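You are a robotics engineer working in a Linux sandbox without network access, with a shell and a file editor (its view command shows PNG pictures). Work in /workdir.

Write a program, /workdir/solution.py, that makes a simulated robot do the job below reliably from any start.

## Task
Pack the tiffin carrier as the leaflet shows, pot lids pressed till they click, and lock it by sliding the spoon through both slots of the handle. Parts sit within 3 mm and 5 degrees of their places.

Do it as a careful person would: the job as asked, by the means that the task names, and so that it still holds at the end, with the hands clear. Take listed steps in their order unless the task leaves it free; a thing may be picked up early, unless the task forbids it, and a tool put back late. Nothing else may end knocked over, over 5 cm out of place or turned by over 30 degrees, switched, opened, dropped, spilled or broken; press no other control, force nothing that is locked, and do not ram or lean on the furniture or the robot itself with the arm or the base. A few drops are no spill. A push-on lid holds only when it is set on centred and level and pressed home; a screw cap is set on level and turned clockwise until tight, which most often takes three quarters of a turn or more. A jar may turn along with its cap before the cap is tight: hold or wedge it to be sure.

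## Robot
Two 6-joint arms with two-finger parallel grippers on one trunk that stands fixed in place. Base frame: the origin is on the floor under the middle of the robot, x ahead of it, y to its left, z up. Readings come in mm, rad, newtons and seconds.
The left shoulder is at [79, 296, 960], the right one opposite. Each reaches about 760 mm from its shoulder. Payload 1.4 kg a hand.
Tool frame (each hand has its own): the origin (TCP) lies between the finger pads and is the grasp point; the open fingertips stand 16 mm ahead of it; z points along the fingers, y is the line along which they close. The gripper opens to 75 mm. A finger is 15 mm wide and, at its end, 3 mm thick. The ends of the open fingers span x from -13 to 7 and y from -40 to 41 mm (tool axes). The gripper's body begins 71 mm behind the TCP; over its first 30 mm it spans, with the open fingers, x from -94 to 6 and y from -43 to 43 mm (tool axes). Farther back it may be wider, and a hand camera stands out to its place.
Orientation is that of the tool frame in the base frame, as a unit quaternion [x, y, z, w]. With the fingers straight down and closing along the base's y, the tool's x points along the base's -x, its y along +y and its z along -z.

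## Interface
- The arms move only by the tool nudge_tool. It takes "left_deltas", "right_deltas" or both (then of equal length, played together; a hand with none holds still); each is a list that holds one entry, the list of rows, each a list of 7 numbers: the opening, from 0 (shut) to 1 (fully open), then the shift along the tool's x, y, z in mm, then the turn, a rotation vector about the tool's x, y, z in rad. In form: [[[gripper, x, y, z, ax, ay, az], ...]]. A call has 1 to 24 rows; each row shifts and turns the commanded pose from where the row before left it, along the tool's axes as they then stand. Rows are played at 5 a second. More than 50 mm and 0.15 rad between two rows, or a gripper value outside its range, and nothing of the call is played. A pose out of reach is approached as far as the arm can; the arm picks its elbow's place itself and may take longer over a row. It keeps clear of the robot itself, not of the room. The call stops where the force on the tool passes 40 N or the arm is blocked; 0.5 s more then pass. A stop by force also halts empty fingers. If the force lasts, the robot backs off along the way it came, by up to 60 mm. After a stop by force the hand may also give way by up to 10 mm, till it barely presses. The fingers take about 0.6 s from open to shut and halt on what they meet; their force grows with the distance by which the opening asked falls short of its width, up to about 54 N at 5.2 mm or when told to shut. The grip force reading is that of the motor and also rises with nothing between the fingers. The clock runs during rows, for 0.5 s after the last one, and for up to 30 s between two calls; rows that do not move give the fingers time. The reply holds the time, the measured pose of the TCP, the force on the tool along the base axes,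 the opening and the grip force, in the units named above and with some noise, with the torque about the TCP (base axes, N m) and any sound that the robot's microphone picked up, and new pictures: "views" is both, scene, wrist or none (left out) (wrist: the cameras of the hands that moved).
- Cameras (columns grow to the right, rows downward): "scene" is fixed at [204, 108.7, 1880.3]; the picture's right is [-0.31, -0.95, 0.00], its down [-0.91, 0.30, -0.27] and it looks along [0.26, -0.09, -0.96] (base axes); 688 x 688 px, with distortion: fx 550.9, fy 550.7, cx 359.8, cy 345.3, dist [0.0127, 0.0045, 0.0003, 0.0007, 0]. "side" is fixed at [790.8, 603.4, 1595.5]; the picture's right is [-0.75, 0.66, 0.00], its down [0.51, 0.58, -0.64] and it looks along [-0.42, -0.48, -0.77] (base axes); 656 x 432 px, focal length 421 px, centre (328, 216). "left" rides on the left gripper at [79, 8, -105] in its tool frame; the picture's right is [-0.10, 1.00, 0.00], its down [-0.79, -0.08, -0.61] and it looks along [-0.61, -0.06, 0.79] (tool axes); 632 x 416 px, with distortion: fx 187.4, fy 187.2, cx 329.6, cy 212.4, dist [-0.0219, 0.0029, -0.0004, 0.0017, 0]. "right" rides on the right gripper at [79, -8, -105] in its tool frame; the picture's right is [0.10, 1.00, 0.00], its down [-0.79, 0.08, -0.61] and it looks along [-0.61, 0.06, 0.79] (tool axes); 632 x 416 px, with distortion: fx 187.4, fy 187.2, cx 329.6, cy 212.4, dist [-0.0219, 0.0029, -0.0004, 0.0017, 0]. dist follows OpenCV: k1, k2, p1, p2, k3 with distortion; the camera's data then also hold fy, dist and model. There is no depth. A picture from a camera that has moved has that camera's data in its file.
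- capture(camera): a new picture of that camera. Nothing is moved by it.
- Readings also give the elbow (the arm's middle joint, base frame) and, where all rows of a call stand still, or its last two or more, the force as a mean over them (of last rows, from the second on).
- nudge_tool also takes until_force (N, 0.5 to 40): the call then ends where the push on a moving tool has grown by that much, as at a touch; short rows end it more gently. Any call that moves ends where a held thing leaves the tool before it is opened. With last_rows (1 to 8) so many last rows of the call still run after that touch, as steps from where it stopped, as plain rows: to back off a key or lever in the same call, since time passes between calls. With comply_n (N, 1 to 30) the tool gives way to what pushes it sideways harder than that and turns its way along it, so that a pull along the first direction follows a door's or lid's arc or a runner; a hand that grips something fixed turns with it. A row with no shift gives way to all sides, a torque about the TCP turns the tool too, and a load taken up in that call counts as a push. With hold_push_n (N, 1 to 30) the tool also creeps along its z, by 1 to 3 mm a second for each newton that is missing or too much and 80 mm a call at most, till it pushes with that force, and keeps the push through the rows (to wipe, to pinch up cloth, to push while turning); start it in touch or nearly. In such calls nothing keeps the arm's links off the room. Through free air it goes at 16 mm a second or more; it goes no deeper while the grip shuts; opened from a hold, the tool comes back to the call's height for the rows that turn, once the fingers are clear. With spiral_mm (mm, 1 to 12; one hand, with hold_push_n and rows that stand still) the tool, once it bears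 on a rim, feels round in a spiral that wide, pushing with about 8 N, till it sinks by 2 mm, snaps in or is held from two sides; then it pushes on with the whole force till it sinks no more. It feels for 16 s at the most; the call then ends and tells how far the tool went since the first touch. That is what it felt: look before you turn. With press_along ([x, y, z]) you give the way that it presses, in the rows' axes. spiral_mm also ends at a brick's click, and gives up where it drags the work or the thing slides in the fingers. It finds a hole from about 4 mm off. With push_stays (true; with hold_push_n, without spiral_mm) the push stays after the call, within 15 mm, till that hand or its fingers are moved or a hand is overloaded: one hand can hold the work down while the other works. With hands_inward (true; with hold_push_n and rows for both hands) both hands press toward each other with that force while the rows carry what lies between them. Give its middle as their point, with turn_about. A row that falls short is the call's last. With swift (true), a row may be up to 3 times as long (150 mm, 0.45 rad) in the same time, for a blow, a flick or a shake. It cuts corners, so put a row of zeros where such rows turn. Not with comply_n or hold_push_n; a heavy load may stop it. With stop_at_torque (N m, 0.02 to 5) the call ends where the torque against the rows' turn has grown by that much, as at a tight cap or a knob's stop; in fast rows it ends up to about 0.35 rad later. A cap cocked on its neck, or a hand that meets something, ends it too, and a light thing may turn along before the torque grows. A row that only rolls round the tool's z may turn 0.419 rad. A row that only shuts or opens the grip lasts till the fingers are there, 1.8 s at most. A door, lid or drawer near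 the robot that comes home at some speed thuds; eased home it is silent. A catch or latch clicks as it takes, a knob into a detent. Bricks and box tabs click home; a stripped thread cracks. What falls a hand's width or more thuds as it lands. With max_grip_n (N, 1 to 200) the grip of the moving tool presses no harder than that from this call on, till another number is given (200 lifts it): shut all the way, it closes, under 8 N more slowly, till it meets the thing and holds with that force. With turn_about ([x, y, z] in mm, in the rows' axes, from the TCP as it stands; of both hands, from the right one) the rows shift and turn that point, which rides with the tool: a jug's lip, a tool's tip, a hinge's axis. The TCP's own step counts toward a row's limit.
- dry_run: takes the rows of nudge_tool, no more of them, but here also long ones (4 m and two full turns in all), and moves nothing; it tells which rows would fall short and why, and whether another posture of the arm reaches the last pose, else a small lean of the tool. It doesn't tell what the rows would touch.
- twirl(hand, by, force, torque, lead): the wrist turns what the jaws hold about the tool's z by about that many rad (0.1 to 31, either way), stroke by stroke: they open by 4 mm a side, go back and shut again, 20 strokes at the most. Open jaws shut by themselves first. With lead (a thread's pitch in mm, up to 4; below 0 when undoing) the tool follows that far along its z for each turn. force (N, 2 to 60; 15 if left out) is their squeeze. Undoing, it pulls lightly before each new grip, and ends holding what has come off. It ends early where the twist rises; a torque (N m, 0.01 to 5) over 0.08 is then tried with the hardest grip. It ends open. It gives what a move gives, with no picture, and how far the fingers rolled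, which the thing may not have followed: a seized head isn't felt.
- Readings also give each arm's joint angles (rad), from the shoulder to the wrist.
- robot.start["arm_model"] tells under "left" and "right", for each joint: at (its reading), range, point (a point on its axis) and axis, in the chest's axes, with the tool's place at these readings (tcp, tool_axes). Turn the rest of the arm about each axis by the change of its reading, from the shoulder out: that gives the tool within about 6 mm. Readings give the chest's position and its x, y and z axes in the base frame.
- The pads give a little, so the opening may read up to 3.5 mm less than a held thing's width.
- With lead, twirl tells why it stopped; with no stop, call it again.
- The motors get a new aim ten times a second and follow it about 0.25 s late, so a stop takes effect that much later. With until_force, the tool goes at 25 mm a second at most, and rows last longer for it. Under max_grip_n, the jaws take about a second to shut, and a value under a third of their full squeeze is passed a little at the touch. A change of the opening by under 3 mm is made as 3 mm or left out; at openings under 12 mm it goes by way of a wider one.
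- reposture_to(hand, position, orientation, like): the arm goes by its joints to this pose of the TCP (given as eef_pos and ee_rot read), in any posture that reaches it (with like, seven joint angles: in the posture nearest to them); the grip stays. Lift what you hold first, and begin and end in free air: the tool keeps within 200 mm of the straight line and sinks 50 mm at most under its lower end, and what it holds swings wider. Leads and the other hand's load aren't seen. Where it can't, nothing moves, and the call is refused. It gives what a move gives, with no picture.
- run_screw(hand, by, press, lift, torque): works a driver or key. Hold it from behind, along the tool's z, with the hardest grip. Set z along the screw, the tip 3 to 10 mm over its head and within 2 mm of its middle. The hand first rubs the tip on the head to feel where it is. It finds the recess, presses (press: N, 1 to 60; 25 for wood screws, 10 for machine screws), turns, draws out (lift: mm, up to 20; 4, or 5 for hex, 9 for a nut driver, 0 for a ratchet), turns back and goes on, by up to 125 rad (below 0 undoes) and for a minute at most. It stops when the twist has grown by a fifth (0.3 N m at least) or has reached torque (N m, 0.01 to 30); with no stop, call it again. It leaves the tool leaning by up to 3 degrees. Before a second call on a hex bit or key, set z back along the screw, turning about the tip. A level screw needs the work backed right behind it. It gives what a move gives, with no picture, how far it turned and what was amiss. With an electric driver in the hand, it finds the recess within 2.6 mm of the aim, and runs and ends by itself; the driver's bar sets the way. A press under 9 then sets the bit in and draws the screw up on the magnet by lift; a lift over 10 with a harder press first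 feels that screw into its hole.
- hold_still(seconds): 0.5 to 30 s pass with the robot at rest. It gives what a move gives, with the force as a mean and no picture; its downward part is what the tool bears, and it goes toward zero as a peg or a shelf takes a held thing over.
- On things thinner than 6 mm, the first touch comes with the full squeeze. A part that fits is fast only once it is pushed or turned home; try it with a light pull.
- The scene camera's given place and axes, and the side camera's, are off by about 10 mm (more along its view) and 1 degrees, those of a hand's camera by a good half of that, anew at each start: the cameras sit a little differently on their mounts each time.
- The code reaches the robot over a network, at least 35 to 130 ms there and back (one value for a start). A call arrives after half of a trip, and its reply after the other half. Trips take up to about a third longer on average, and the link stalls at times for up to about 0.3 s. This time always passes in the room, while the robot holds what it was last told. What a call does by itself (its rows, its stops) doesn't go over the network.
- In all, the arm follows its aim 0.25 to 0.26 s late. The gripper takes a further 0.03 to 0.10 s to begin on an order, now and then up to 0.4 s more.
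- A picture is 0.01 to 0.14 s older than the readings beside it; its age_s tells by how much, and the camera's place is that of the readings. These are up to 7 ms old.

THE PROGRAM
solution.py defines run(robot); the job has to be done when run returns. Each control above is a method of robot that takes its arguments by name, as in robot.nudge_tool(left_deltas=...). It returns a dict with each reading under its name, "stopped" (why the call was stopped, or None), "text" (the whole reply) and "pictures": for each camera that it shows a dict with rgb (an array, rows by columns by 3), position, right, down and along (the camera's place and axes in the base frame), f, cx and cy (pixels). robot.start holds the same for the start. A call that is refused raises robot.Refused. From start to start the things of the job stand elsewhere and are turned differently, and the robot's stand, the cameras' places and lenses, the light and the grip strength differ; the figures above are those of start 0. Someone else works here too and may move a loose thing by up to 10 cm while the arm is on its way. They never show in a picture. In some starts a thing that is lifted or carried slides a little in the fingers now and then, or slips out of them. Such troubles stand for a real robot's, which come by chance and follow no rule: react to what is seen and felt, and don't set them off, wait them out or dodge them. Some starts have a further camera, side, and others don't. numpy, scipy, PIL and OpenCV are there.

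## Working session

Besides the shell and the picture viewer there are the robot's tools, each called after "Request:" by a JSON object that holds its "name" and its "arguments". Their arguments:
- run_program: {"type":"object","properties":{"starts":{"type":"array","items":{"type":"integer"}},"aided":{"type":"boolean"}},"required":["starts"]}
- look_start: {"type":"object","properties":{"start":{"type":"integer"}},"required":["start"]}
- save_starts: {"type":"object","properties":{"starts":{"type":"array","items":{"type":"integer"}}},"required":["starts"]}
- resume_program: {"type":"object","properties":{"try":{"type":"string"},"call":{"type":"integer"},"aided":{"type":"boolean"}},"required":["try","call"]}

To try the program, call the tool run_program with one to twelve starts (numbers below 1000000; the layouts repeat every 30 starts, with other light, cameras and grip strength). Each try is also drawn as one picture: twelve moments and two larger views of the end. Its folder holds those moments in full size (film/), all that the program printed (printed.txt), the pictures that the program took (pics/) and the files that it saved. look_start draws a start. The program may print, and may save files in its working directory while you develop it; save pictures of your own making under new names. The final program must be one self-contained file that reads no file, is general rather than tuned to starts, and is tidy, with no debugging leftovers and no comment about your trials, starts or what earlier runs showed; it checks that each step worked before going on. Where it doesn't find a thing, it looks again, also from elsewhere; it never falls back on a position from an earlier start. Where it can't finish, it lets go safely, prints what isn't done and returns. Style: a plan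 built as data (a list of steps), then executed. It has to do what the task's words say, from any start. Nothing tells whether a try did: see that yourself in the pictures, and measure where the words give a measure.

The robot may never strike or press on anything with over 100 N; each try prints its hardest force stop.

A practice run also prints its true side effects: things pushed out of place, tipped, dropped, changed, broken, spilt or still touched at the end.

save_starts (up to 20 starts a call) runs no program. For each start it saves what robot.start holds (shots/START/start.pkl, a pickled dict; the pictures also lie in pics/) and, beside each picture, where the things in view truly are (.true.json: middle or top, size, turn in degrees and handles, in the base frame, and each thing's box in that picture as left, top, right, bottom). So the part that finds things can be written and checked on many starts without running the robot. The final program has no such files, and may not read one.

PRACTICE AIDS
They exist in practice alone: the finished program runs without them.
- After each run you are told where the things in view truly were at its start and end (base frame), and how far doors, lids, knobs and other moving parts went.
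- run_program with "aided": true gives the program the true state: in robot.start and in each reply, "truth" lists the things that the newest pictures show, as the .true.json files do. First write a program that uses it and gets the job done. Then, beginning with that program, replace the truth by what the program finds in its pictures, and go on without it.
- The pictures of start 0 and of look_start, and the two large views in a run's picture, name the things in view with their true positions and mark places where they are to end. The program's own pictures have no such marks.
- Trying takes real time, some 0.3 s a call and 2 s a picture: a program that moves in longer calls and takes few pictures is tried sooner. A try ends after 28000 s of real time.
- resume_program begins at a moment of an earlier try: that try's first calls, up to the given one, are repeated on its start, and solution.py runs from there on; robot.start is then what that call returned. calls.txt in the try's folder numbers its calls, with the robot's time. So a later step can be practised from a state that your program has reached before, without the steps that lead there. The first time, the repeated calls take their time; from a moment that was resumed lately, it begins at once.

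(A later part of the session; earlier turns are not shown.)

View /workdir/runs/018_start5/film.png

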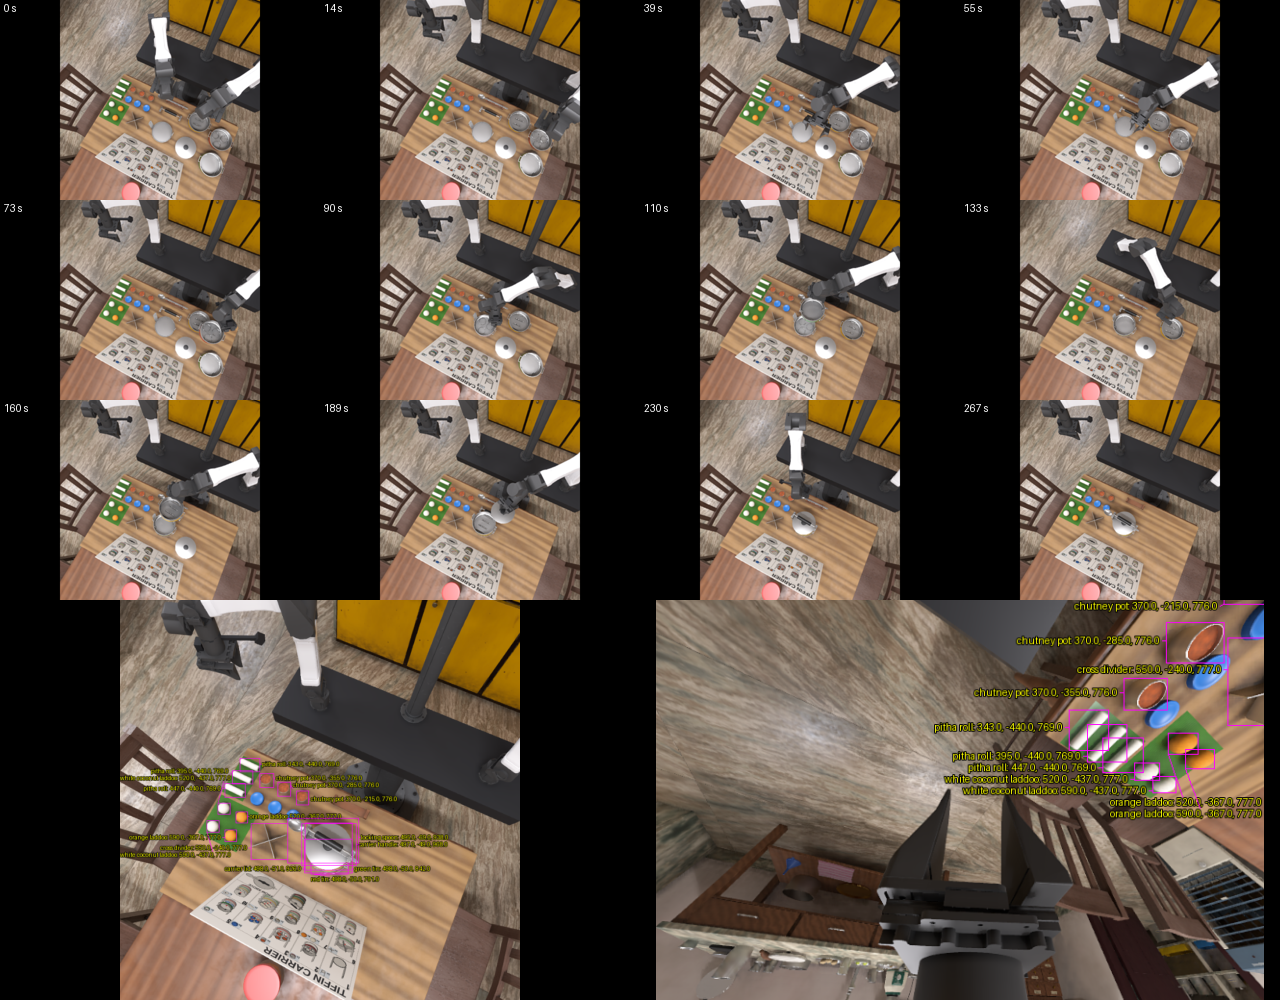

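```bash
cd /workdir; grep -h 'BEGIN\|^END' runs/018*/log.txt | cut -c1-150; grep -v '^   c' runs/018_start5/log.txt | cut -c1-260 | sed -n '1,200p' | grep -v '^ REH' | cut -c1-250 | head -90
```

```text
BEGIN 1798284446.4972422 -89.9 [0, 1, 2, 3, 4, 5, 6, 7, 8, 9]
END 1173 3718 241 {'nud': [1009, 3225.899999999997], 'cap': [164, 244.39999999999995]} 1476.7 1798288164.825927
BEGIN 1798284445.1623802 -224.1 [0, 1, 8, 9, 15, 19, 20, 21]
BEGIN 1798284445.964987 94.9 [0, 1, 8, 9, 10, 11, 12, 13, 14]
END 484 2013 120 {'nud': [373, 1695.3000000000002], 'cap': [111, 190.90000000000006]} 838.0 1798286458.8989866
BEGIN 1798284487.9367962 184.9 [0, 1, 8, 9, 15, 19, 20, 21]
END 207 688 46 {'nud': [158, 555.1999999999998], 'cap': [49, 87.89999999999999]} 266.6 1798285175.7891977
BEGIN 1798284444.3898797 -106.5 [0, 1, 2, 3, 4, 5, 6, 7]
END 1529 4309 182 {'nud': [1337, 3855.4000000000037], 'cap': [192, 265.8999999999995]} 1791.6 1798288753.821361
BEGIN 1798284488.3927004 -148.6 [0, 1, 8, 9, 15, 16, 17, 18]
BEGIN 1798284487.9367962 184.9 [0, 1, 8, 9, 15, 19, 20, 21]
STEP 0 frame call 0 real 0 cpu 0 {}
 locate all 1
  LOOK 1 c3 scene 
  LOOK 2 c5 l hand[0.8 15.6 -1.4 -0.3 1.0 0.2] fg0.66 
  LOOK 3 c8 r hand[19.9 5.1 -7.4 -0.1 -1.3 -3.3] fg0.54 
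 locate ['roll'] 3
  LOOK 4 c9 scene 
  LOOK 5 c11 r hand[-3.6 1.9 0.9 -0.1 -0.4 -0.1] fg0.61 
 WAY frame left cost 0.6 drop 0 from [531.  -36.6 759. ] pick h-0 p60 r-0 put h-12 p60 r-0 grip [ -3.6  69.  199.5]
  LOOK 6 c15 l hand[4.5 -1.4 -3.7 0.5 0.4 -0.0] fg0.62  | frame 937 s0.50 c-1.0 d[2.2 -0.1 -0.0 0.0 0.1 -1.6]
  LOOK 7 c17 l hand[-0.0 0.0 -0.3 0.1 0.1 0.0] fg0.63  | leaflet 413 s0.18 c1.0 d[0.0 0.0 0.0 0.0 0.0 0.0] | frame 877 s0.50 c-1.0 d[1.5 1.8 -0.1 -0.1 0.1 -0.0]
  LOOK 8 c27 l hand[1.6 -0.1 0.9 -0.0 0.2 0.3] fg0.66  | frame 1290 s0.52 c-1.0 d[-0.6 0.3 1.6 0.2 -0.5 -1.8]
  LOOK 9 c33 l hand[-1.0 -0.9 -0.4 0.1 -0.3 -0.1] fg0.64  | frame 845 s0.53 c-1.0 d[-0.4 1.3 -0.1 -0.1 0.1 1.1]
  FRAME [493.4 -34.6 758.9 -0.1 0.1 -11.3]
STEP 1 red tin call 33 real 92 cpu 21 {'nud': (25, 58), 'cap': (8, 13)}
 WAY red tin left cost 1.8 drop 0 from [422.3 309.7 759. ] pick h38 p50 r0 put h29 p50 r0 grip [-40.4  49.7  51.6]
  LOOK 10 c40 l hand[-1.8 -3.5 -0.8 0.4 -0.2 -0.3] fg0.56  | red tin 1549 s0.51 c-1.0 d[-0.2 0.4 0.2 0.2 -0.2 1.5]
  LOOK 11 c42 l hand[0.1 0.1 0.1 -0.0 -0.0 0.0] fg0.59  | leaflet 211 s0.21 c1.0 d[-0.0 0.0 0.0 -0.0 -0.0 0.0] | red tin 1516 s0.51 c-1.0 d[0.1 -1.2 0.1 0.0 -0.1 -0.1]
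  LOOK 12 c51 l hand[1.2 1.3 1.2 -0.2 -0.0 0.2] fg0.64  | red tin 723 s0.56 c-1.0 d[1.7 2.8 0.9 0.2 -0.3 2.7] | frame 939 s0.44 c-1.0 d[-0.8 -0.7 -0.0 0.0 -0.1 0.4]
  LOOK 13 c55 l hand[2.1 -0.3 -0.4 0.2 0.2 0.3] fg0.61  | red tin 727 s0.58 c-1.0 d[0.1 0.0 0.4 0.2 -0.4 -1.0] | frame 1015 s0.45 c-1.0 d[0.0 0.3 0.0 -0.1 -0.1 0.1]
  LOOK 14 c58 l hand[-0.4 -0.1 -0.4 0.0 -0.1 -0.1] fg0.63  | red tin 708 s0.58 c-1.0 d[0.0 0.1 0.0 0.0 -0.1 -0.2] | frame 1114 s0.45 c-1.0 d[-0.2 -0.1 -0.0 -0.0 -0.0 0.1]
  LOOK 15 c63 l hand[0.3 -0.7 0.7 -0.0 -0.0 -0.0] fg0.49  | red tin 380 s0.55 c-1.0 d[-0.1 0.2 -0.7 0.1 0.6 -1.1] | frame 709 s0.36 c-1.0 d[1.5 -0.7 0.2 -0.0 0.1 -0.2]
  LOOK 16 c67 l hand[-0.1 -0.2 0.7 -0.1 -0.0 -0.1] fg0.62  | red tin 703 s0.48 c-1.0 d[1.4 0.4 -0.2 -0.0 -0.2 0.1] | frame 854 s0.44 c-1.0 d[0.1 0.0 0.1 0.0 -0.0 0.9]
  MISFIT red tin [0.5 0.2] [0.3 -0.4 -0.0 0.1 0.1 -0.1]
  FRAME [493.8 -35.8 759.2 -0.2 0.1 -10.0] | red tin [0.3 -0.4 3.7 0.1 0.1 -0.1] T[497 -50 791 y-98 t0]
STEP 8 carrier lid call 67 real 204 cpu 24 {'nud': (52, 153), 'cap': (15, 27)}
  FRAME [493.8 -35.8 759.2 -0.2 0.1 -10.0] | red tin [0.3 -0.4 3.7 0.1 0.1 -0.1] T[497 -50 791 y-98 t0]
STEP 9 green tin call 67 real 204 cpu 24 {'nud': (52, 153), 'cap': (15, 27)}
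 WAY green tin left cost 1.1 drop 0 from [581.7 307.4 758.8] pick h-61 p40 r0 put h-70 p40 r-0 grip [56.1 30.8 52.8]
  LOOK 17 c73 l hand[-0.1 0.4 -0.1 -0.1 0.1 -0.0] fg0.63  | green tin 1400 s0.46 c-1.0 d[-0.3 0.3 0.0 0.2 -0.0 0.0] | yellow tin 1322 s0.07 c-1.0 d[-0.0 0.0 -0.0 0.0 0.0 -0.0]
  LOOK 18 c79 l hand[0.5 0.6 0.2 -0.1 0.1 0.1] fg0.52  | green tin 1202 s0.51 c-1.0 d[-1.1 3.3 -0.3 0.1 -0.4 -3.2] | frame 516 s0.48 c-1.0 d[-0.6 0.5 -0.0 0.0 0.0 0.3]
  LOOK 19 c83 l hand[-0.2 -0.1 -0.3 -0.1 -0.1 0.1] fg0.53  | green tin 1208 s0.53 c-1.0 d[0.1 0.1 -0.1 0.0 -0.1 -0.3] | frame 446 s0.52 c-1.0 d[0.5 0.1 -0.0 -0.0 -0.0 -1.0]
  LOOK 20 c85 l hand[0.2 0.0 0.2 -0.0 0.0 -0.0] fg0.56  | green tin 1193 s0.52 c-1.0 d[0.0 -0.0 0.0 -0.0 0.0 0.1] | frame 485 s0.41 c-1.0 d[0.6 -0.3 -0.0 0.0 -0.1 -1.4]
  LOOK 21 c89 l hand[0.3 0.0 0.6 -0.2 -0.1 0.1] fg0.58  | green tin 1193 s0.49 c-1.0 d[-0.2 -0.1 -0.2 -0.1 -0.0 0.1] | frame 445 s0.50 c-1.0 d[-0.7 0.4 -0.0 0.0 -0.0 2.8]
  LOOK 22 c94 l hand[0.3 0.2 0.4 -0.0 -0.0 0.1] fg0.58  | green tin 1380 s0.44 c-1.0 d[-0.0 -1.6 -0.0 -0.9 -0.1 -0.2] | frame 490 s0.53 c-1.0 d[0.7 -0.0 -0.0 0.0 -0.0 1.7]
  MISFIT green tin [1.4 1.1] [0.2 0.9 1.0 0.1 -1.6 179.7]
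  FRAME [494.5 -35.2 759.1 -0.1 0.0 -7.7] | red tin [0.6 -0.8 3.7 -0.0 -0.1 3.1] T[498 -50 791 y-96 t0] | green tin [0.7 0.2 54.7 0.1 1.5 -177.2] T[498 -50 842 y-96 t1]
STEP 15 yellow tin call 94 real 297 cpu 28 {'nud': (73, 229), 'cap': (21, 41)}
 WAY yellow tin right cost 1.0 drop 0 from [375.2 150.8 759.1] pick h69 p30 r0 put h65 p31 r0 grip [-61.2  19.1  53.4]
  LOOK 23 c98 r hand[3.8 -16.1 0.5 0.7 0.7 -0.2] fg0.41  | yellow tin 1348 s0.04 c-1.0 d[0.0 -0.0 0.0 -0.0 -0.0 -0.0]
  LOOK 24 c98 r hand[-0.0 -0.3 1.3 0.2 0.1 -0.1] fg0.42  | yellow tin 1448 s0.07 c-1.0 d[-0.3 3.1 0.1 0.0 -0.0 -0.0]
!! yellow tin: the yellow tin is not where it was
 locate ['yellow tin'] 1
  LOOK 25 c100 scene  | yellow tin 812 s0.38 c-1.0 d[2.0 0.6 0.0 0.0 0.0 -0.7]
  LOOK 26 c102 l hand[-0.5 -0.2 -0.2 0.2 -0.0 -0.1] fg0.66  | yellow tin 727 s0.42 c-1.0 d[-0.1 0.1 -0.0 -0.0 -0.1 -0.0]
 WAY yellow tin left cost 1.2 drop 0 from [384.8 240.7 759. ] pick h-71 p40 r0 put h-75 p39 r0 grip [60.6 20.5 52.8]
  LOOK 27 c106 l hand[0.2 0.1 -0.0 0.0 0.1 -0.1] fg0.55  | yellow tin 1409 s0.47 c-1.0 d[-0.4 0.3 0.0 0.1 0.0 -0.0]
  LOOK 28 c113 l hand[0.1 0.3 0.0 -0.1 -0.1 0.1] fg0.56  | yellow tin 1260 s0.53 c-1.0 d[-1.3 1.8 1.6 -0.4 1.1 -1.9] | frame 290 s0.51 c-1.0 d[0.1 0.0 0.0 0.0 0.0 0.0]
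  LOOK 29 c118 l hand[0.6 0.6 0.2 -0.1 0.1 -0.0] fg0.53  | yellow tin 1226 s0.50 c-1.0 d[-0.0 -0.0 0.1 -0.0 0.1 -0.1] | frame 306 s0.38 c-1.0 d[-0.3 -0.2 -0.0 -0.0 -0.0 -0.1]
  LOOK 30 c120 l hand[0.1 -0.3 -0.1 0.0 0.0 0.0] fg0.52  | yellow tin 1180 s0.53 c-1.0 d[-0.4 0.2 0.7 -0.1 0.5 -0.4] | frame 397 s0.36 c-1.0 d[0.2 -0.1 -0.1 0.0 0.0 0.9]
  LOOK 31 c123 l hand[-0.1 0.3 -0.1 -0.1 -0.0 0.0] fg0.54  | yellow tin 1137 s0.51 c-1.0 d[-0.3 0.0 -0.2 -0.1 0.0 0.1] | frame 501 s0.44 c-1.0 d[0.2 -0.8 0.1 -0.0 0.0 1.0]
  LOOK 32 c127 l hand[0.0 0.0 0.1 0.0 0.0 0.0] fg0.53  | yellow tin 1282 s0.46 c-1.0 d[0.1 -0.6 -0.2 -0.3 -0.6 -0.2] | frame 480 s0.40 c-1.0 d[0.3 0.3 -0.0 -0.0 -0.0 0.1]
  MISFIT yellow tin [0.2 0.3] [-0.0 0.1 0.1 -0.4 0.0 -179.9]
  FRAME [494.8 -36.1 759.2 -0.2 -0.0 -5.7] | red tin [0.4 -0.8 3.8 -0.0 -0.2 2.3] T[497 -51 791 y-94 t0] | green tin [0.4 0.1 54.9 0.3 1.5 -178.8] T[497 -51 842 y-94 t1] | yellow tin [0.3 -0.5 105.0 -0.1 1.5 -178.8] 
STEP 19 carrier lid call 127 real 429 cpu 35 {'nud': (97, 337), 'cap': (30, 58)}
 WAY carrier lid left cost 5.6 drop 0 from [555.4 139.6 759.1] pick h-10 p50 r0 put h-25 p50 r1 grip [-3.7  0.  26.6]
  LOOK 33 c130 l hand[-0.6 0.9 0.2 -0.1 -0.2 -0.1] fg0.63  | carrier lid 522 s0.51 c1.0 d[0.4 0.0 0.1 -0.1 0.1 0.0]
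  LOOK 34 c141 l hand[0.1 0.6 0.1 -0.1 -0.1 0.0] fg0.58  | carrier lid 361 s0.45 c0.9 d[-0.1 -0.1 -0.2 -0.0 0.1 -0.0] | frame 604 s0.43 c-1.0 d[0.1 -0.1 -0.0 0.0 0.0 -0.8]
  LOOK 35 c145 l hand[-0.1 -0.9 -0.4 0.2 0.0 0.0] fg0.56  | carrier lid 346 s0.50 c0.9 d[-0.1 0.1 -0.1 0.0 0.1 -0.0] | frame 594 s0.44 c-1.0 d[0.4 0.7 0.0 -0.0 0.0 0.7]
  LOOK 36 c150 l hand[0.1 0.2 0.1 -0.1 -0.0 0.0] fg0.56  | carrier lid 447 s0.43 c1.0 d[-0.3 0.7 0.1 0.3 0.3 0.0] | frame 644 s0.42 c-1.0 d[-0.2 -0.5 -0.0 0.0 -0.0 -0.3]
  MISFIT carrier lid [0.3 0.2] [0.2 0.2 -0.0 0.2 0.1 -20.3]
  FRAME [495.0 -36.6 759.1 -0.1 0.1 -6.2] | red tin [0.3 -1.0 3.7 0.0 -0.2 2.5] T[497 -51 791 y-94 t0] | green tin [0.3 0.1 54.9 0.4 1.6 -178.5] T[497 -51 842 y-94 t1] | yellow tin [0.2 -0.7 104.8 -0.0 1.5 -178.2]  | carrier lid [0.4 -1.3 154.8 1.1 0
STEP 20 handle call 150 real 498 cpu 37 {'nud': (116, 397), 'cap': (34, 65)}
 WAY handle left cost 2.4 drop 0 from [407.4 -34.6 759. ] pick h-91 p10 r75 put h-96 p10 r75 grip [ 5.4 -3.  71.7]
  LOOK 37 c153 l hand[-0.0 -1.2 -0.5 -0.0 0.1 -0.1] fg0.45  | leaflet 105 s0.22 c-1.0 d[0.0 -0.0 0.0 -0.0 -0.0 -0.0] | handle 509 s0.38 c0.9 d[0.1 0.1 0.0 0.1 -0.0 0.0]
  LOOK 38 c159 l hand[-0.1 -0.5 -0.2 0.0 -0.1 0.0] fg0.46  | frame 626 s0.37 c-1.0 d[0.2 0.2 0.0 -0.0 0.0 0.6] | handle 439 s0.40 c-1.0 d[-2.0 -0.6 -0.4 0.1 0.2 0.1]
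  LOOK 39 c162 l hand[-0.1 0.1 -0.3 -0.1 -0.1 0.0] fg0.49  | frame 621 s0.40 c-1.0 d[-0.2 0.1 0.0 0.0 0.0 0.2] | handle 438 s0.42 c-1.0 d[-0.5 0.1 -0.1 0.1 0.3 0.1]
  LOOK 40 c164 l hand[0.1 -0.0 0.1 -0.1 0.1 0.0] fg0.47  | frame 513 s0.35 c-1.0 d[0.1 -0.2 0.0 -0.0 -0.0 -0.2] | handle 438 s0.43 c-1.0 d[0.1 0.0 0.0 0.0 0.0 -0.1]
  LOOK 41 c168 l hand[0.4 -0.3 0.2 -0.0 0.1 0.1] fg0.50  | frame 358 s0.35 c-1.0 d[0.5 -0.4 -0.0 -0.0 -0.1 -0.0] | handle 523 s0.46 c1.0 d[-0.1 -0.5 -0.8 0.0 0.7 0.1]
  MISFIT handle [0.5 0.8] [0.4 0.1 0.3 1.2 -0.2 -179.9]
  FRAME [495.8 -36.9 759.1 -0.1 0.1 -6.0] | green tin [-0.2 0.4 54.9 0.3 1.4 -178.8] T[497 -51 842 y-94 t1] | yellow tin [-0.2 -0.4 104.8 -0.2 1.5 -178.6]  | carrier lid [-0.3 -1.1 154.9 1.0 0.5 -18.8] T[498 -52 926 y-12 t1] | handle [0.4 0.1 169.8 1
STEP 21 spoon call 168 real 556 cpu 40 {'nud': (129, 444), 'cap': (39, 73)}
 WAY spoon right cost 5.4 drop 0 from [322.  -55.4 775. ] pick h89 p20 r0 put h84 p20 r0 grip [ -0.  -92.1   7.5]
  LOOK 42 c172 r hand[1.2 0.7 0.2 -0.1 0.2 0.3] fg0.52  | spoon 247 s0.57 c-1.0 d[0.2 1.2 0.0 -0.0 0.0 0.1]
  LOOK 43 c178 r hand[0.5 -1.1 1.2 0.1 -0.1 -0.2] fg0.53  | spoon 176 s0.54 c-1.0 d[1.5 0.3 0.7 0.6 0.7 -1.1] | frame 98 s0.31 c-1.0 d[-0.1 -0.0 0.0 0.0 0.0 -0.4]
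  LOOK 44 c180 r hand[-0.2 0.5 0.1 -0.1 0.0 0.0] fg0.56  | spoon 177 s0.58 c-1.0 d[0.0 0.2 0.4 0.3 0.6 -0.0] | frame 11 s0.26 c-1.0 d[-0.0 -0.3 -0.0 0.0 0.0 -0.2]
  LOOK 45 c182 r hand[-0.0 0.1 0.2 -0.1 0.0 0.0] fg0.55  | spoon 177 s0.58 c-1.0 d[0.0 -0.0 0.1 0.1 0.4 -0.0] | frame 12 s0.18 c-1.0 d[-0.2 0.3 -0.0 0.0 0.0 -0.1]
  LOOK 46 c187 r hand[0.3 -0.1 0.0 -0.0 0.1 0.0] fg0.56  | spoon 169 s0.51 c-1.0 d[-0.3 0.1 -0.1 -0.4 -0.8 -0.1] | frame 23 s0.09 c-1.0 d[-0.4 0.5 0.0 0.0 0.0 0.6]
  LOOK 47 c187 r hand[-0.0 -0.0 -0.0 0.0 0.0 0.0] fg0.56  | spoon 167 s0.54 c-1.0 d[-0.0 0.0 -0.1 -0.1 -0.4 0.0] | frame 100 s0.22 c-1.0 d[-0.3 1.0 -0.0 0.0 0.0 0.4]
  LOOK 48 c192 r hand[-0.5 0.1 0.4 0.0 -0.0 0.0] fg0.55  | spoon 143 s0.53 c-1.0 d[0.3 0.0 -0.1 -0.2 -0.5 -0.2] | frame 182 s0.30 c-1.0 d[-0.1 -0.5 -0.0 0.0 0.1 0.3]
  LOOK 49 c196 r hand[0.2 -0.3 0.5 0.0 0.1 0.1] fg0.55  | spoon 117 s0.37 c-1.0 d[0.0 -0.0 -0.4 0.0 -0.1 -0.4] | frame 198 s0.28 c-1.0 d[0.3 -0.2 -0.0 0.0 -0.0 -0.4]
  LOOK 50 c200 r hand[0.3 0.1 -0.2 0.1 0.0 0.1] fg0.54  | spoon 108 s0.42 c-1.0 d[0.4 -0.2 -0.1 -0.2 -0.6 0.1] | frame 200 s0.33 c-1.0 d[0.1 -0.1 -0.1 0.0 -0.0 -0.1]
  LOOK 51 c202 r hand[0.1 -0.2 -0.3 0.1 0.0 -0.1] fg0.54  | spoon 99 s0.45 c-1.0 d[-0.2 0.3 -0.4 -0.3 -0.2 0.4] | frame 212 s0.33 c-1.0 d[0.2 -0.2 -0.0 0.0 -0.0 -0.0]
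  LOOK 52 c206 r hand[0.0 -0.3 -0.2 0.1 0.0 -0.0] fg0.50  | spoon 159 s0.35 c-1.0 d[-0.0 -0.1 -0.2 1.0 -0.6 -0.1] | frame 195 s0.27 c-1.0 d[-0.0 0.1 -0.1 0.0 -0.0 -0.1]
  MISFIT spoon [1.6 0.9] [-1.3 0.1 -1.0 0.7 -0.5 -0.2]
  FRAME [495.2 -35.9 758.9 0.0 0.2 -6.0] | yellow tin [-0.5 1.1 104.8 0.1 1.6 -178.3]  | carrier lid [-0.5 0.0 154.9 1.0 0.3 -18.6] T[498 -51 926 y-12 t1] | handle [-0.8 0.7 169.9 0.5 -0.1 -179.8] T[497 -49 968 y-95 t0] | spoon [-1.3 -16.9 180.2 0.7 
DONE call 207
END 207 688 46 {'nud': [158, 555.1999999999998], 'cap': [49, 87.89999999999999]} 266.6 1798285175.7891977
```

```bash
cd /workdir; sed -n '/^STEP 2 /,/^STEP 3 /p' runs/018_start7/log.txt | grep -v '^   c' | cut -c1-220 | head -24; echo; sed -n '1,/^STEP 3 /p' runs/018_start0/log.txt | grep -v '^   c' | cut -c1-220 | head -48
```

```text
STEP 2 pot call 55 real 147 cpu 21 {'nud': (42, 107), 'cap': (13, 17)}
 WAY pot left cost 6.3 drop 0 from [ 364.3 -110.7  759. ] pick h-50 p35 r0 put h-91 p35 r-0 grip [-5.1  0.  42.1]
  LOOK 14 c58 l hand[1.3 1.5 0.4 -0.3 0.1 0.1] fg0.44  | pot 294 s0.43 c0.5 d[0.5 -0.1 0.0 -0.0 0.0 0.0]
  LOOK 15 c66 l hand[0.3 -0.3 0.4 0.0 0.0 -0.0] fg0.51  | frame 531 s0.38 c-1.0 d[-0.0 0.2 -0.0 -0.0 -0.1 -0.0] | pot 220 s0.48 c0.0 d[0.5 0.0 0.4 -0.0 -0.6 -0.0]
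  LOOK 16 c66 l hand[-0.0 -0.0 0.0 -0.0 -0.0 0.0] fg0.51  | frame 525 s0.38 c-1.0 d[0.1 -0.0 -0.0 -0.0 -0.0 0.0] | pot 219 s0.48 c0.0 d[1.0 -0.1 -0.3 -0.1 -0.3 -0.0]
!! pot: the pot is not where it was
 locate ['pot'] 1
  LOOK 17 c76 scene  | frame 394 s0.30 c-1.0 d[-0.0 -0.0 -0.0 0.0 -0.0 0.0] | pot 130 s0.45 c1.0 d[-0.9 -0.2 -0.0 0.0 -0.0 0.0]
  LOOK 18 c78 r hand[5.3 3.0 -2.3 -0.1 2.5 1.9] fg0.58  | frame 275 s0.26 c-1.0 d[-0.0 -0.0 -0.0 -0.0 -0.0 -0.0] | pot 139 s0.50 c1.0 d[0.0 -0.2 -0.0 0.0 0.0 0.0]
 WAY pot left cost 8.0 drop 0 from [ 364.1 -111.4  759. ] pick h-60 p35 r0 put h-91 p35 r-0 grip [-5.1  0.  42.1]
  LOOK 19 c82 l hand[0.9 1.3 0.0 -0.2 0.1 0.1] fg0.45  | pot 286 s0.40 c0.5 d[0.1 0.2 -0.0 -0.0 -0.0 0.0]
!! pot: the fingers missed the pot
 locate ['pot'] 1
  LOOK 20 c90 scene  | pot 132 s0.34 c1.0 d[0.6 -0.7 -0.0 0.0 0.0 0.0]
  LOOK 21 c92 r hand[-0.6 0.2 -0.0 -0.0 -0.1 0.0] fg0.58  | pot 140 s0.53 c1.0 d[-0.0 -0.2 -0.0 0.0 0.0 -0.0]
 WAY pot left cost 7.2 drop 4 from [ 317.6 -141.8  759. ] pick h-60 p35 r-0 put h-91 p35 r-0 grip [-5.1  0.  42.1]
  LOOK 22 c96 l hand[0.8 0.5 0.2 -0.2 0.1 0.1] fg0.42  | pot 286 s0.41 c0.5 d[0.4 -0.1 0.0 -0.0 0.0 0.0]
  LOOK 23 c103 l hand[-0.3 -0.4 0.2 0.1 0.0 0.0] fg0.53  | frame 527 s0.41 c-1.0 d[0.2 0.0 0.0 -0.0 -0.0 0.1] | pot 218 s0.48 c0.0 d[0.4 0.2 0.3 0.1 -0.7 0.0]
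  LOOK 24 c103 l hand[-0.0 -0.0 0.0 0.0 -0.0 0.0] fg0.53  | frame 524 s0.42 c-1.0 d[0.1 -0.1 -0.0 -0.0 -0.0 -0.0] | pot 216 s0.48 c0.0 d[0.6 -0.1 -0.2 -0.3 -0.2 -0.0]
!! pot: the pot is not where it was
 locate ['pot'] 1
  LOOK 25 c114 scene  | frame 397 s0.30 c-1.0 d[-0.1 -0.0 -0.0 0.0 -0.0 0.0] | pot 132 s0.38 c1.0 d[0.4 0.3 0.0 0.0 0.0 0.0]
  LOOK 26 c116 r hand[-0.1 0.2 -0.0 -0.0 -0.1 0.0] fg0.59  | frame 312 s0.30 c-1.0 d[-0.0 0.0 -0.0 -0.0 -0.0 0.0] | pot 140 s0.53 c1.0 d[0.1 -0.2 -0.0 -0.0 0.0 -0.0]
 WAY pot left cost 6.8 drop 0 from [ 317.5 -141.   759. ] pick h-70 p35 r-0 put h-91 p35 r0 grip [-5.1  0.  42.1]

BEGIN 1798284446.4972422 -89.9 [0, 1, 2, 3, 4, 5, 6, 7, 8, 9]
STEP 0 frame call 0 real 0 cpu 0 {}
 locate all 1
  LOOK 1 c3 scene 
  LOOK 2 c5 l hand[15.1 5.6 -7.1 -1.4 0.2 -2.5] fg0.36 
 REHEARSE [521.8 109.9 759.0 -0.1 0.1 4.2] 262.8 cpu 12
 REHEARSE [485.8 109.9 759.0 -0.1 0.1 -7.8] 22.0 cpu 18
 REHEARSE [489.0 87.0 759.0 -0.1 0.1 -7.8] 6.1 cpu 22
 REHEARSE [489.0 132.9 759.0 -0.1 0.1 -7.8] 9.7 cpu 23
 REHEARSE [508.1 72.4 759.0 -0.1 0.1 -7.8] 14.4 cpu 25
 REHEARSE [508.1 147.5 759.0 -0.1 0.1 -7.8] 18.8 cpu 26
 WAY frame left cost 0.6 drop 0 from [521.8 109.9 759. ] pick h4 p50 r-0 put h-8 p50 r-0 grip [ -3.6  69.  200.1]
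  LOOK 3 c9 l hand[5.1 -0.9 -1.5 0.3 0.7 -0.1] fg0.37  | frame 1183 s0.29 c-1.0 d[2.2 -2.2 -0.0 -0.0 0.2 -2.3]
  LOOK 4 c9 l hand[0.1 -0.1 0.0 -0.0 -0.0 -0.1] fg0.45  | frame 1088 s0.35 c-1.0 d[-2.7 2.4 0.1 -0.1 -0.0 0.5]
  LOOK 5 c11 l hand[-0.2 0.0 -0.2 0.0 -0.2 -0.0] fg0.48  | frame 986 s0.39 c-1.0 d[1.0 0.2 0.1 0.0 0.1 -0.9]
  LOOK 6 c19 l hand[1.5 1.4 0.8 -0.4 0.2 0.0] fg0.33  | frame 1517 s0.48 c-1.0 d[0.1 0.4 -1.5 0.2 0.1 -0.6]
  LOOK 7 c25 l hand[-0.3 -0.7 -0.4 0.1 -0.3 0.1] fg0.50  | frame 872 s0.40 c-1.0 d[1.7 1.3 0.0 -0.1 0.2 0.1]
  FRAME [490.5 87.2 759.0 -0.1 0.2 -7.7]
STEP 1 red tin call 25 real 98 cpu 28 {'nud': (19, 61), 'cap': (6, 8)}
 WAY red tin left cost 1.5 drop 0 from [403.  452.4 759. ] pick h51 p40 r-0 put h42 p40 r0 grip [-50.   40.   52.8]
  LOOK 8 c31 l hand[1.0 -7.0 0.8 0.3 0.4 -0.3] fg0.34  | red tin 1748 s0.43 c-1.0 d[0.6 1.3 0.2 0.4 -0.2 0.1]
  LOOK 9 c33 l hand[0.3 -0.4 -0.1 0.1 0.0 -0.0] fg0.36  | red tin 1746 s0.43 c-1.0 d[-0.4 0.6 0.1 0.0 -0.0 0.2]
  LOOK 10 c39 l hand[3.9 -0.1 -1.1 -0.3 0.5 0.5] fg0.23  | red tin 1212 s0.54 c-1.0 d[2.6 1.3 2.6 -1.0 -1.3 2.7] | frame 597 s0.39 c-1.0 d[-1.9 -0.5 -0.1 0.2 0.1 -0.2]
  LOOK 11 c44 l hand[1.4 0.2 1.0 -0.1 -0.0 0.0] fg0.29  | red tin 1211 s0.55 c-1.0 d[-0.0 -0.0 0.0 0.1 -0.0 0.0] | frame 984 s0.40 c-1.0 d[0.3 0.8 -0.0 -0.1 0.1 -0.9]
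  LOOK 12 c46 l hand[0.6 -0.2 0.1 0.0 0.0 0.0] fg0.32  | red tin 1189 s0.49 c-1.0 d[-0.0 -0.1 -0.0 -0.0 0.0 -0.1] | frame 1052 s0.41 c-1.0 d[0.1 -0.2 0.0 -0.0 0.1 0.1]
  LOOK 13 c50 l hand[-0.5 -1.5 0.6 -0.1 -0.1 -0.0] fg0.28  | red tin 958 s0.47 c-1.0 d[-0.1 -0.1 0.1 0.0 0.0 -0.4] | frame 631 s0.29 c-1.0 d[1.8 -0.4 0.0 -0.0 0.0 0.7]
  LOOK 14 c50 l hand[0.0 -0.1 0.0 -0.0 -0.0 -0.0] fg0.29  | red tin 959 s0.47 c-1.0 d[-0.0 -0.0 0.0 0.0 -0.0 -0.1] | frame 625 s0.29 c-1.0 d[0.1 -0.1 0.0 -0.0 -0.0 0.1]
  LOOK 15 c54 l hand[0.4 0.0 0.1 -0.1 -0.0 -0.1] fg0.47  | leaflet 119 s0.22 c0.7 d[0.0 -0.0 -0.0 -0.0 -0.0 -0.0] | red tin 1138 s0.37 c-1.0 d[0.4 0.3 0.5 -0.1 -0.4 -1.1] | frame 669 s0.19 c-1.0 d[0.1 0.2 0.1 -0.0 -0.0 -
  LOOK 16 c54 l hand[0.0 -0.0 0.1 -0.1 -0.0 -0.0] fg0.47  | leaflet 113 s0.24 c-1.0 d[-0.0 -0.0 -0.0 -0.0 0.0 -0.0] | red tin 1178 s0.37 c-1.0 d[0.3 1.4 -0.4 0.2 0.4 1.0] | frame 813 s0.34 c-1.0 d[-0.2 -1.3 0.3 -0.2 -0.4
  MISFIT red tin [2.1 0.5] [1.2 1.5 0.8 0.0 -0.2 -0.4]
  FRAME [490.5 85.7 759.4 -0.4 0.1 -7.6] | red tin [1.2 1.5 4.5 0.0 -0.2 -0.4] T[503 79 791 y-99 t0]
STEP 2 pot call 54 real 183 cpu 32 {'nud': (41, 130), 'cap': (13, 20)}
 WAY pot left cost 4.1 drop 0 from [359.8 -56.7 759. ] pick h50 p5 r0 put h62 p5 r-0 grip [-3.4  0.  41.5]
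  LOOK 17 c57 l hand[-1.3 0.3 1.7 -0.2 -0.2 -0.1] fg0.36  | pot 300 s0.49 c0.2 d[-0.3 -1.0 0.0 0.0 -0.0 0.0]
  LOOK 18 c57 l hand[-0.1 -0.1 0.1 -0.0 -0.0 -0.0] fg0.37  | pot 300 s0.50 c0.2 d[0.0 -0.1 0.0 0.0 -0.1 -0.0]
!! pot: the pot is not where it was
 locate ['pot'] 1
  LOOK 19 c59 scene  | pot 126 s0.43 c1.0 d[0.6 -0.1 -0.0 0.0 0.0 -0.0]
  LOOK 20 c61 r hand[2.6 4.1 -1.5 1.1 2.4 -3.7] fg0.54  | red tin 437 s0.21 c-1.0 d[-0.0 0.0 -0.0 0.0 0.0 0.0] | pot 137 s0.35 c1.0 d[-0.2 -0.3 -0.0 0.0 -0.0 0.0] | divider 117 s0.24 c-1.0 d[-0.0 0.0 -0.0 0.0 -0.0 -0.0]
 WAY pot left cost 4.1 drop 0 from [359.4 -57.4 759. ] pick h50 p5 r0 put h62 p5 r-0 grip [-3.4  0.  41.5]
  LOOK 21 c65 l hand[0.7 0.1 0.2 0.0 -0.0 0.3] fg0.37  | pot 293 s0.51 c0.4 d[0.3 -0.8 0.0 0.0 -0.0 -0.0]
  LOOK 22 c73 l hand[0.0 -0.1 -0.7 0.2 0.1 0.1] fg0.43  | frame 588 s0.34 c-1.0 d[-0.5 0.3 -0.0 0.1 0.1 0.2] | pot 229 s0.39 c0.0 d[0.0 -0.3 0.5 -0.1 -1.3 -0.0]
  LOOK 23 c73 l hand[-0.0 0.0 -0.0 0.0 -0.0 0.0] fg0.43  | frame 578 s0.34 c-1.0 d[-0.1 0.0 0.0 0.0 0.0 -0.0] | pot 226 s0.40 c0.0 d[0.1 0.0 0.1 -0.0 -0.2 0.0]
!! pot: the pot is not where it was
 locate ['pot'] 1
  LOOK 24 c83 scene  | frame 381 s0.27 c-1.0 d[-0.0 -0.0 0.0 0.0 -0.0 0.0] | pot 126 s0.43 c1.0 d[0.8 0.3 0.0 -0.0 0.0 0.0]
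  LOOK 25 c85 r hand[0.1 -0.0 -0.6 -0.2 -0.1 0.0] fg0.56  | red tin 434 s0.24 c-1.0 d[0.0 0.0 -0.0 0.0 -0.0 0.0] | frame 429 s0.32 c-1.0 d[-0.0 0.0 -0.0 0.0 0.0 0.0] | pot 140 s0.38 c1.0 d[-0.2 -0.2 -0.0 0.0 0.0 -0.0] | 
 WAY pot left cost 5.9 drop 0 from [359.6 -57.  759. ] pick h50 p5 r0 put h62 p5 r-0 grip [-3.4  0.  41.5]
```

```bash
cd /workdir; sed -n '/LOOK 19 /,/LOOK 20 /p' runs/018_start7/log.txt | cut -c1-200; grep -n -m1 -B12 -A40 'STOP' runs/018_start0/log.txt | cut -c1-260 | grep -v '^[0-9]*-left\|^[0-9]*-chest'
```

```text
  LOOK 19 c82 l hand[0.9 1.3 0.0 -0.2 0.1 0.1] fg0.45  | pot 286 s0.40 c0.5 d[0.1 0.2 -0.0 -0.0 -0.0 0.0]
   c83 l2 t121.6 r3.4 [362.1 -105.1 829.0] lag [-1.0 -0.3 1.0] F [1 -0 1] g51.9/0    
   c84 l2 t122.5 r3.1 [361.3 -106.6 802.1] lag [-0.7 -0.5 0.4] F [0 -0 1] g51.9/0    
   creep -> [0.4 -0.3 -1.0] [-0.0 -0.1 -0.1] 
   c85 l2 t126.5 r6.8 [361.5 -106.5 800.8] lag [-0.9 -0.6 1.7] F [-0 -1 0] g0.0/38    {'max_grip_n': 15}
!! pot: the fingers missed the pot
   c86 l1 t127.6 r2.0 [361.6 -106.4 800.7] lag [-1.0 -0.7 1.8] F [-0 1 0] g42.4/0    {'max_grip_n': 200}
   c87 l2 t128.6 r2.0 [362.0 -107.1 826.6] lag [-1.1 0.0 2.4] F [2 -3 -1] g42.4/0    
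   c88 l3 t129.7 r3.7 [362.5 -106.9 855.7] lag [-1.7 -0.2 2.3] F [-0 -0 -2] g42.4/0    
   creep -> [-0.7 -0.1 0.4] [-0.0 -0.1 -0.1] 
   c89 l17 t133.7 r8.2 [138.9 502.7 1011.3] lag [1.9 1.7 -0.2] F [-1 -1 -2] g42.4/0    
 locate ['pot'] 1
  LOOK 20 c90 scene  | pot 132 s0.34 c1.0 d[0.6 -0.7 -0.0 0.0 0.0 0.0]
267-  LOOK 45 c176 r hand[1.9 -0.9 -0.4 0.0 0.5 -0.1] fg0.54  | frame 702 s0.33 c-1.0 d[0.7 0.4 -0.0 -0.0 -0.0 -0.3] | pot 220 s0.31 c0.0 d[-0.1 0.1 0.0 0.4 -0.8 -0.0]
268-  LOOK 46 c176 r hand[-0.0 0.0 0.0 0.0 0.0 0.0] fg0.54  | frame 709 s0.32 c-1.0 d[0.3 0.3 -0.0 0.0 -0.1 0.1] | pot 220 s0.31 c0.0 d[-0.2 0.0 0.0 0.1 -0.0 -0.0]
269-!! pot: the pot is not where it was
270-   c177 r13 t288.7 r9.9 [357.6 -133.2 855.6] lag [0.9 2.5 3.0] F [2 0 -0] g38.9/10 T[369 -137 830 y-90 t1]   
271-   c178 r1 t289.5 r1.7 [358.9 -132.6 843.7] lag [-0.8 1.6 1.0] F [-2 -1 0] g38.9/10 T[371 -136 819 y-90 t1]   
272-   c179 r2 t290.5 r2.6 [357.5 -131.9 828.7] lag [0.1 1.1 1.3] F [0 -1 1] g38.9/10 T[369 -136 804 y-90 t1]   
273-   c180 r1 t291.3 r1.8 [357.4 -131.7 815.2] lag [0.7 0.8 1.1] F [0 -0 1] g38.9/10 T[370 -136 790 y-90 t1]   
274-   c181 r1 t292.1 r2.4 [357.1 -131.7 801.9] lag [1.9 0.9 0.7] F [-1 -1 1] g38.9/10 T[369 -136 777 y-90 t1]   
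275-   creep -> [1.4 -0.0 -0.5] [0.1 -0.1 -0.1] 
276-   c182 r1 t293.1 r2.3 [357.0 -131.5 801.9] lag [2.0 0.7 0.7] F [1 0 -1] g42.9/0    {'max_grip_n': 200}
277-   c183 r3 t294.3 r2.5 [358.1 -130.8 831.3] lag [-0.1 0.4 1.4] F [-0 0 -2] g42.9/0    
278-   creep -> [-1.5 -0.5 0.6] [-0.0 0.2 0.2] 
279:   c184 r17 t296.6 r4.8 [265.8 -292.0 908.9] lag [-125.3 -217.9 97.5] F [0 -1 -1] g42.9/0  STOP the right arm was stopped: right hand out of reach, approached as far as the arm can {'right hand out of reach, approached as far as the arm can': "row 8 (row 8
280-time_s: 296.6
289-right_eef_pos: [273.0, -297.1, 910.2]
290-right_ee_rot: [0.007, 0.962, 0.123, 0.243]
291-right_wrist_force: [0.2, -0.6, -0.6]
292-right_ft_torque: [-0.03, 0.01, -0.03]
293-right_finger_gap: 42.9
294-right_finger_force: 0.1
295-right_joint angles: [-0.222, -0.471, 0.0, 2.508, 0.66, 1.232, -0.129]
296-right_elbow: [-37.1, -278.1, 1194.9]
297-right hand out of reach, approached as far as the arm can: row 8 (row 8: the arm would meet the robot's body; short by 17.0 mm and 0.087 rad)
298-right joints allow a turn about the tool's z of: [0.0, -2.094]
301-!! pot: the right arm was stopped: right hand out of reach, approached as far as the arm can
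302-   c185 r10 t297.4 r1.5 [265.8 -292.0 908.9] lag [-125.6 -218.5 96.3] F [-0 -0 -0] g42.9/0  STOP the right arm was stopped: right hand out of reach, approached as far as the arm can {'right hand out of reach, approached as far as the arm can': "row 1 (row 
303-time_s: 297.4
312-right_eef_pos: [273.0, -297.1, 910.2]
313-right_ee_rot: [0.007, 0.962, 0.123, 0.243]
314-right_wrist_force: [-0.1, -0.1, -0.5]
315-right_ft_torque: [-0.04, -0.01, 0.0]
316-right_finger_gap: 42.9
317-right_finger_force: 0.1
318-right_joint angles: [-0.222, -0.471, 0.0, 2.506, 0.66, 1.232, -0.129]
319-right_elbow: [-37.1, -278.1, 1194.9]
```

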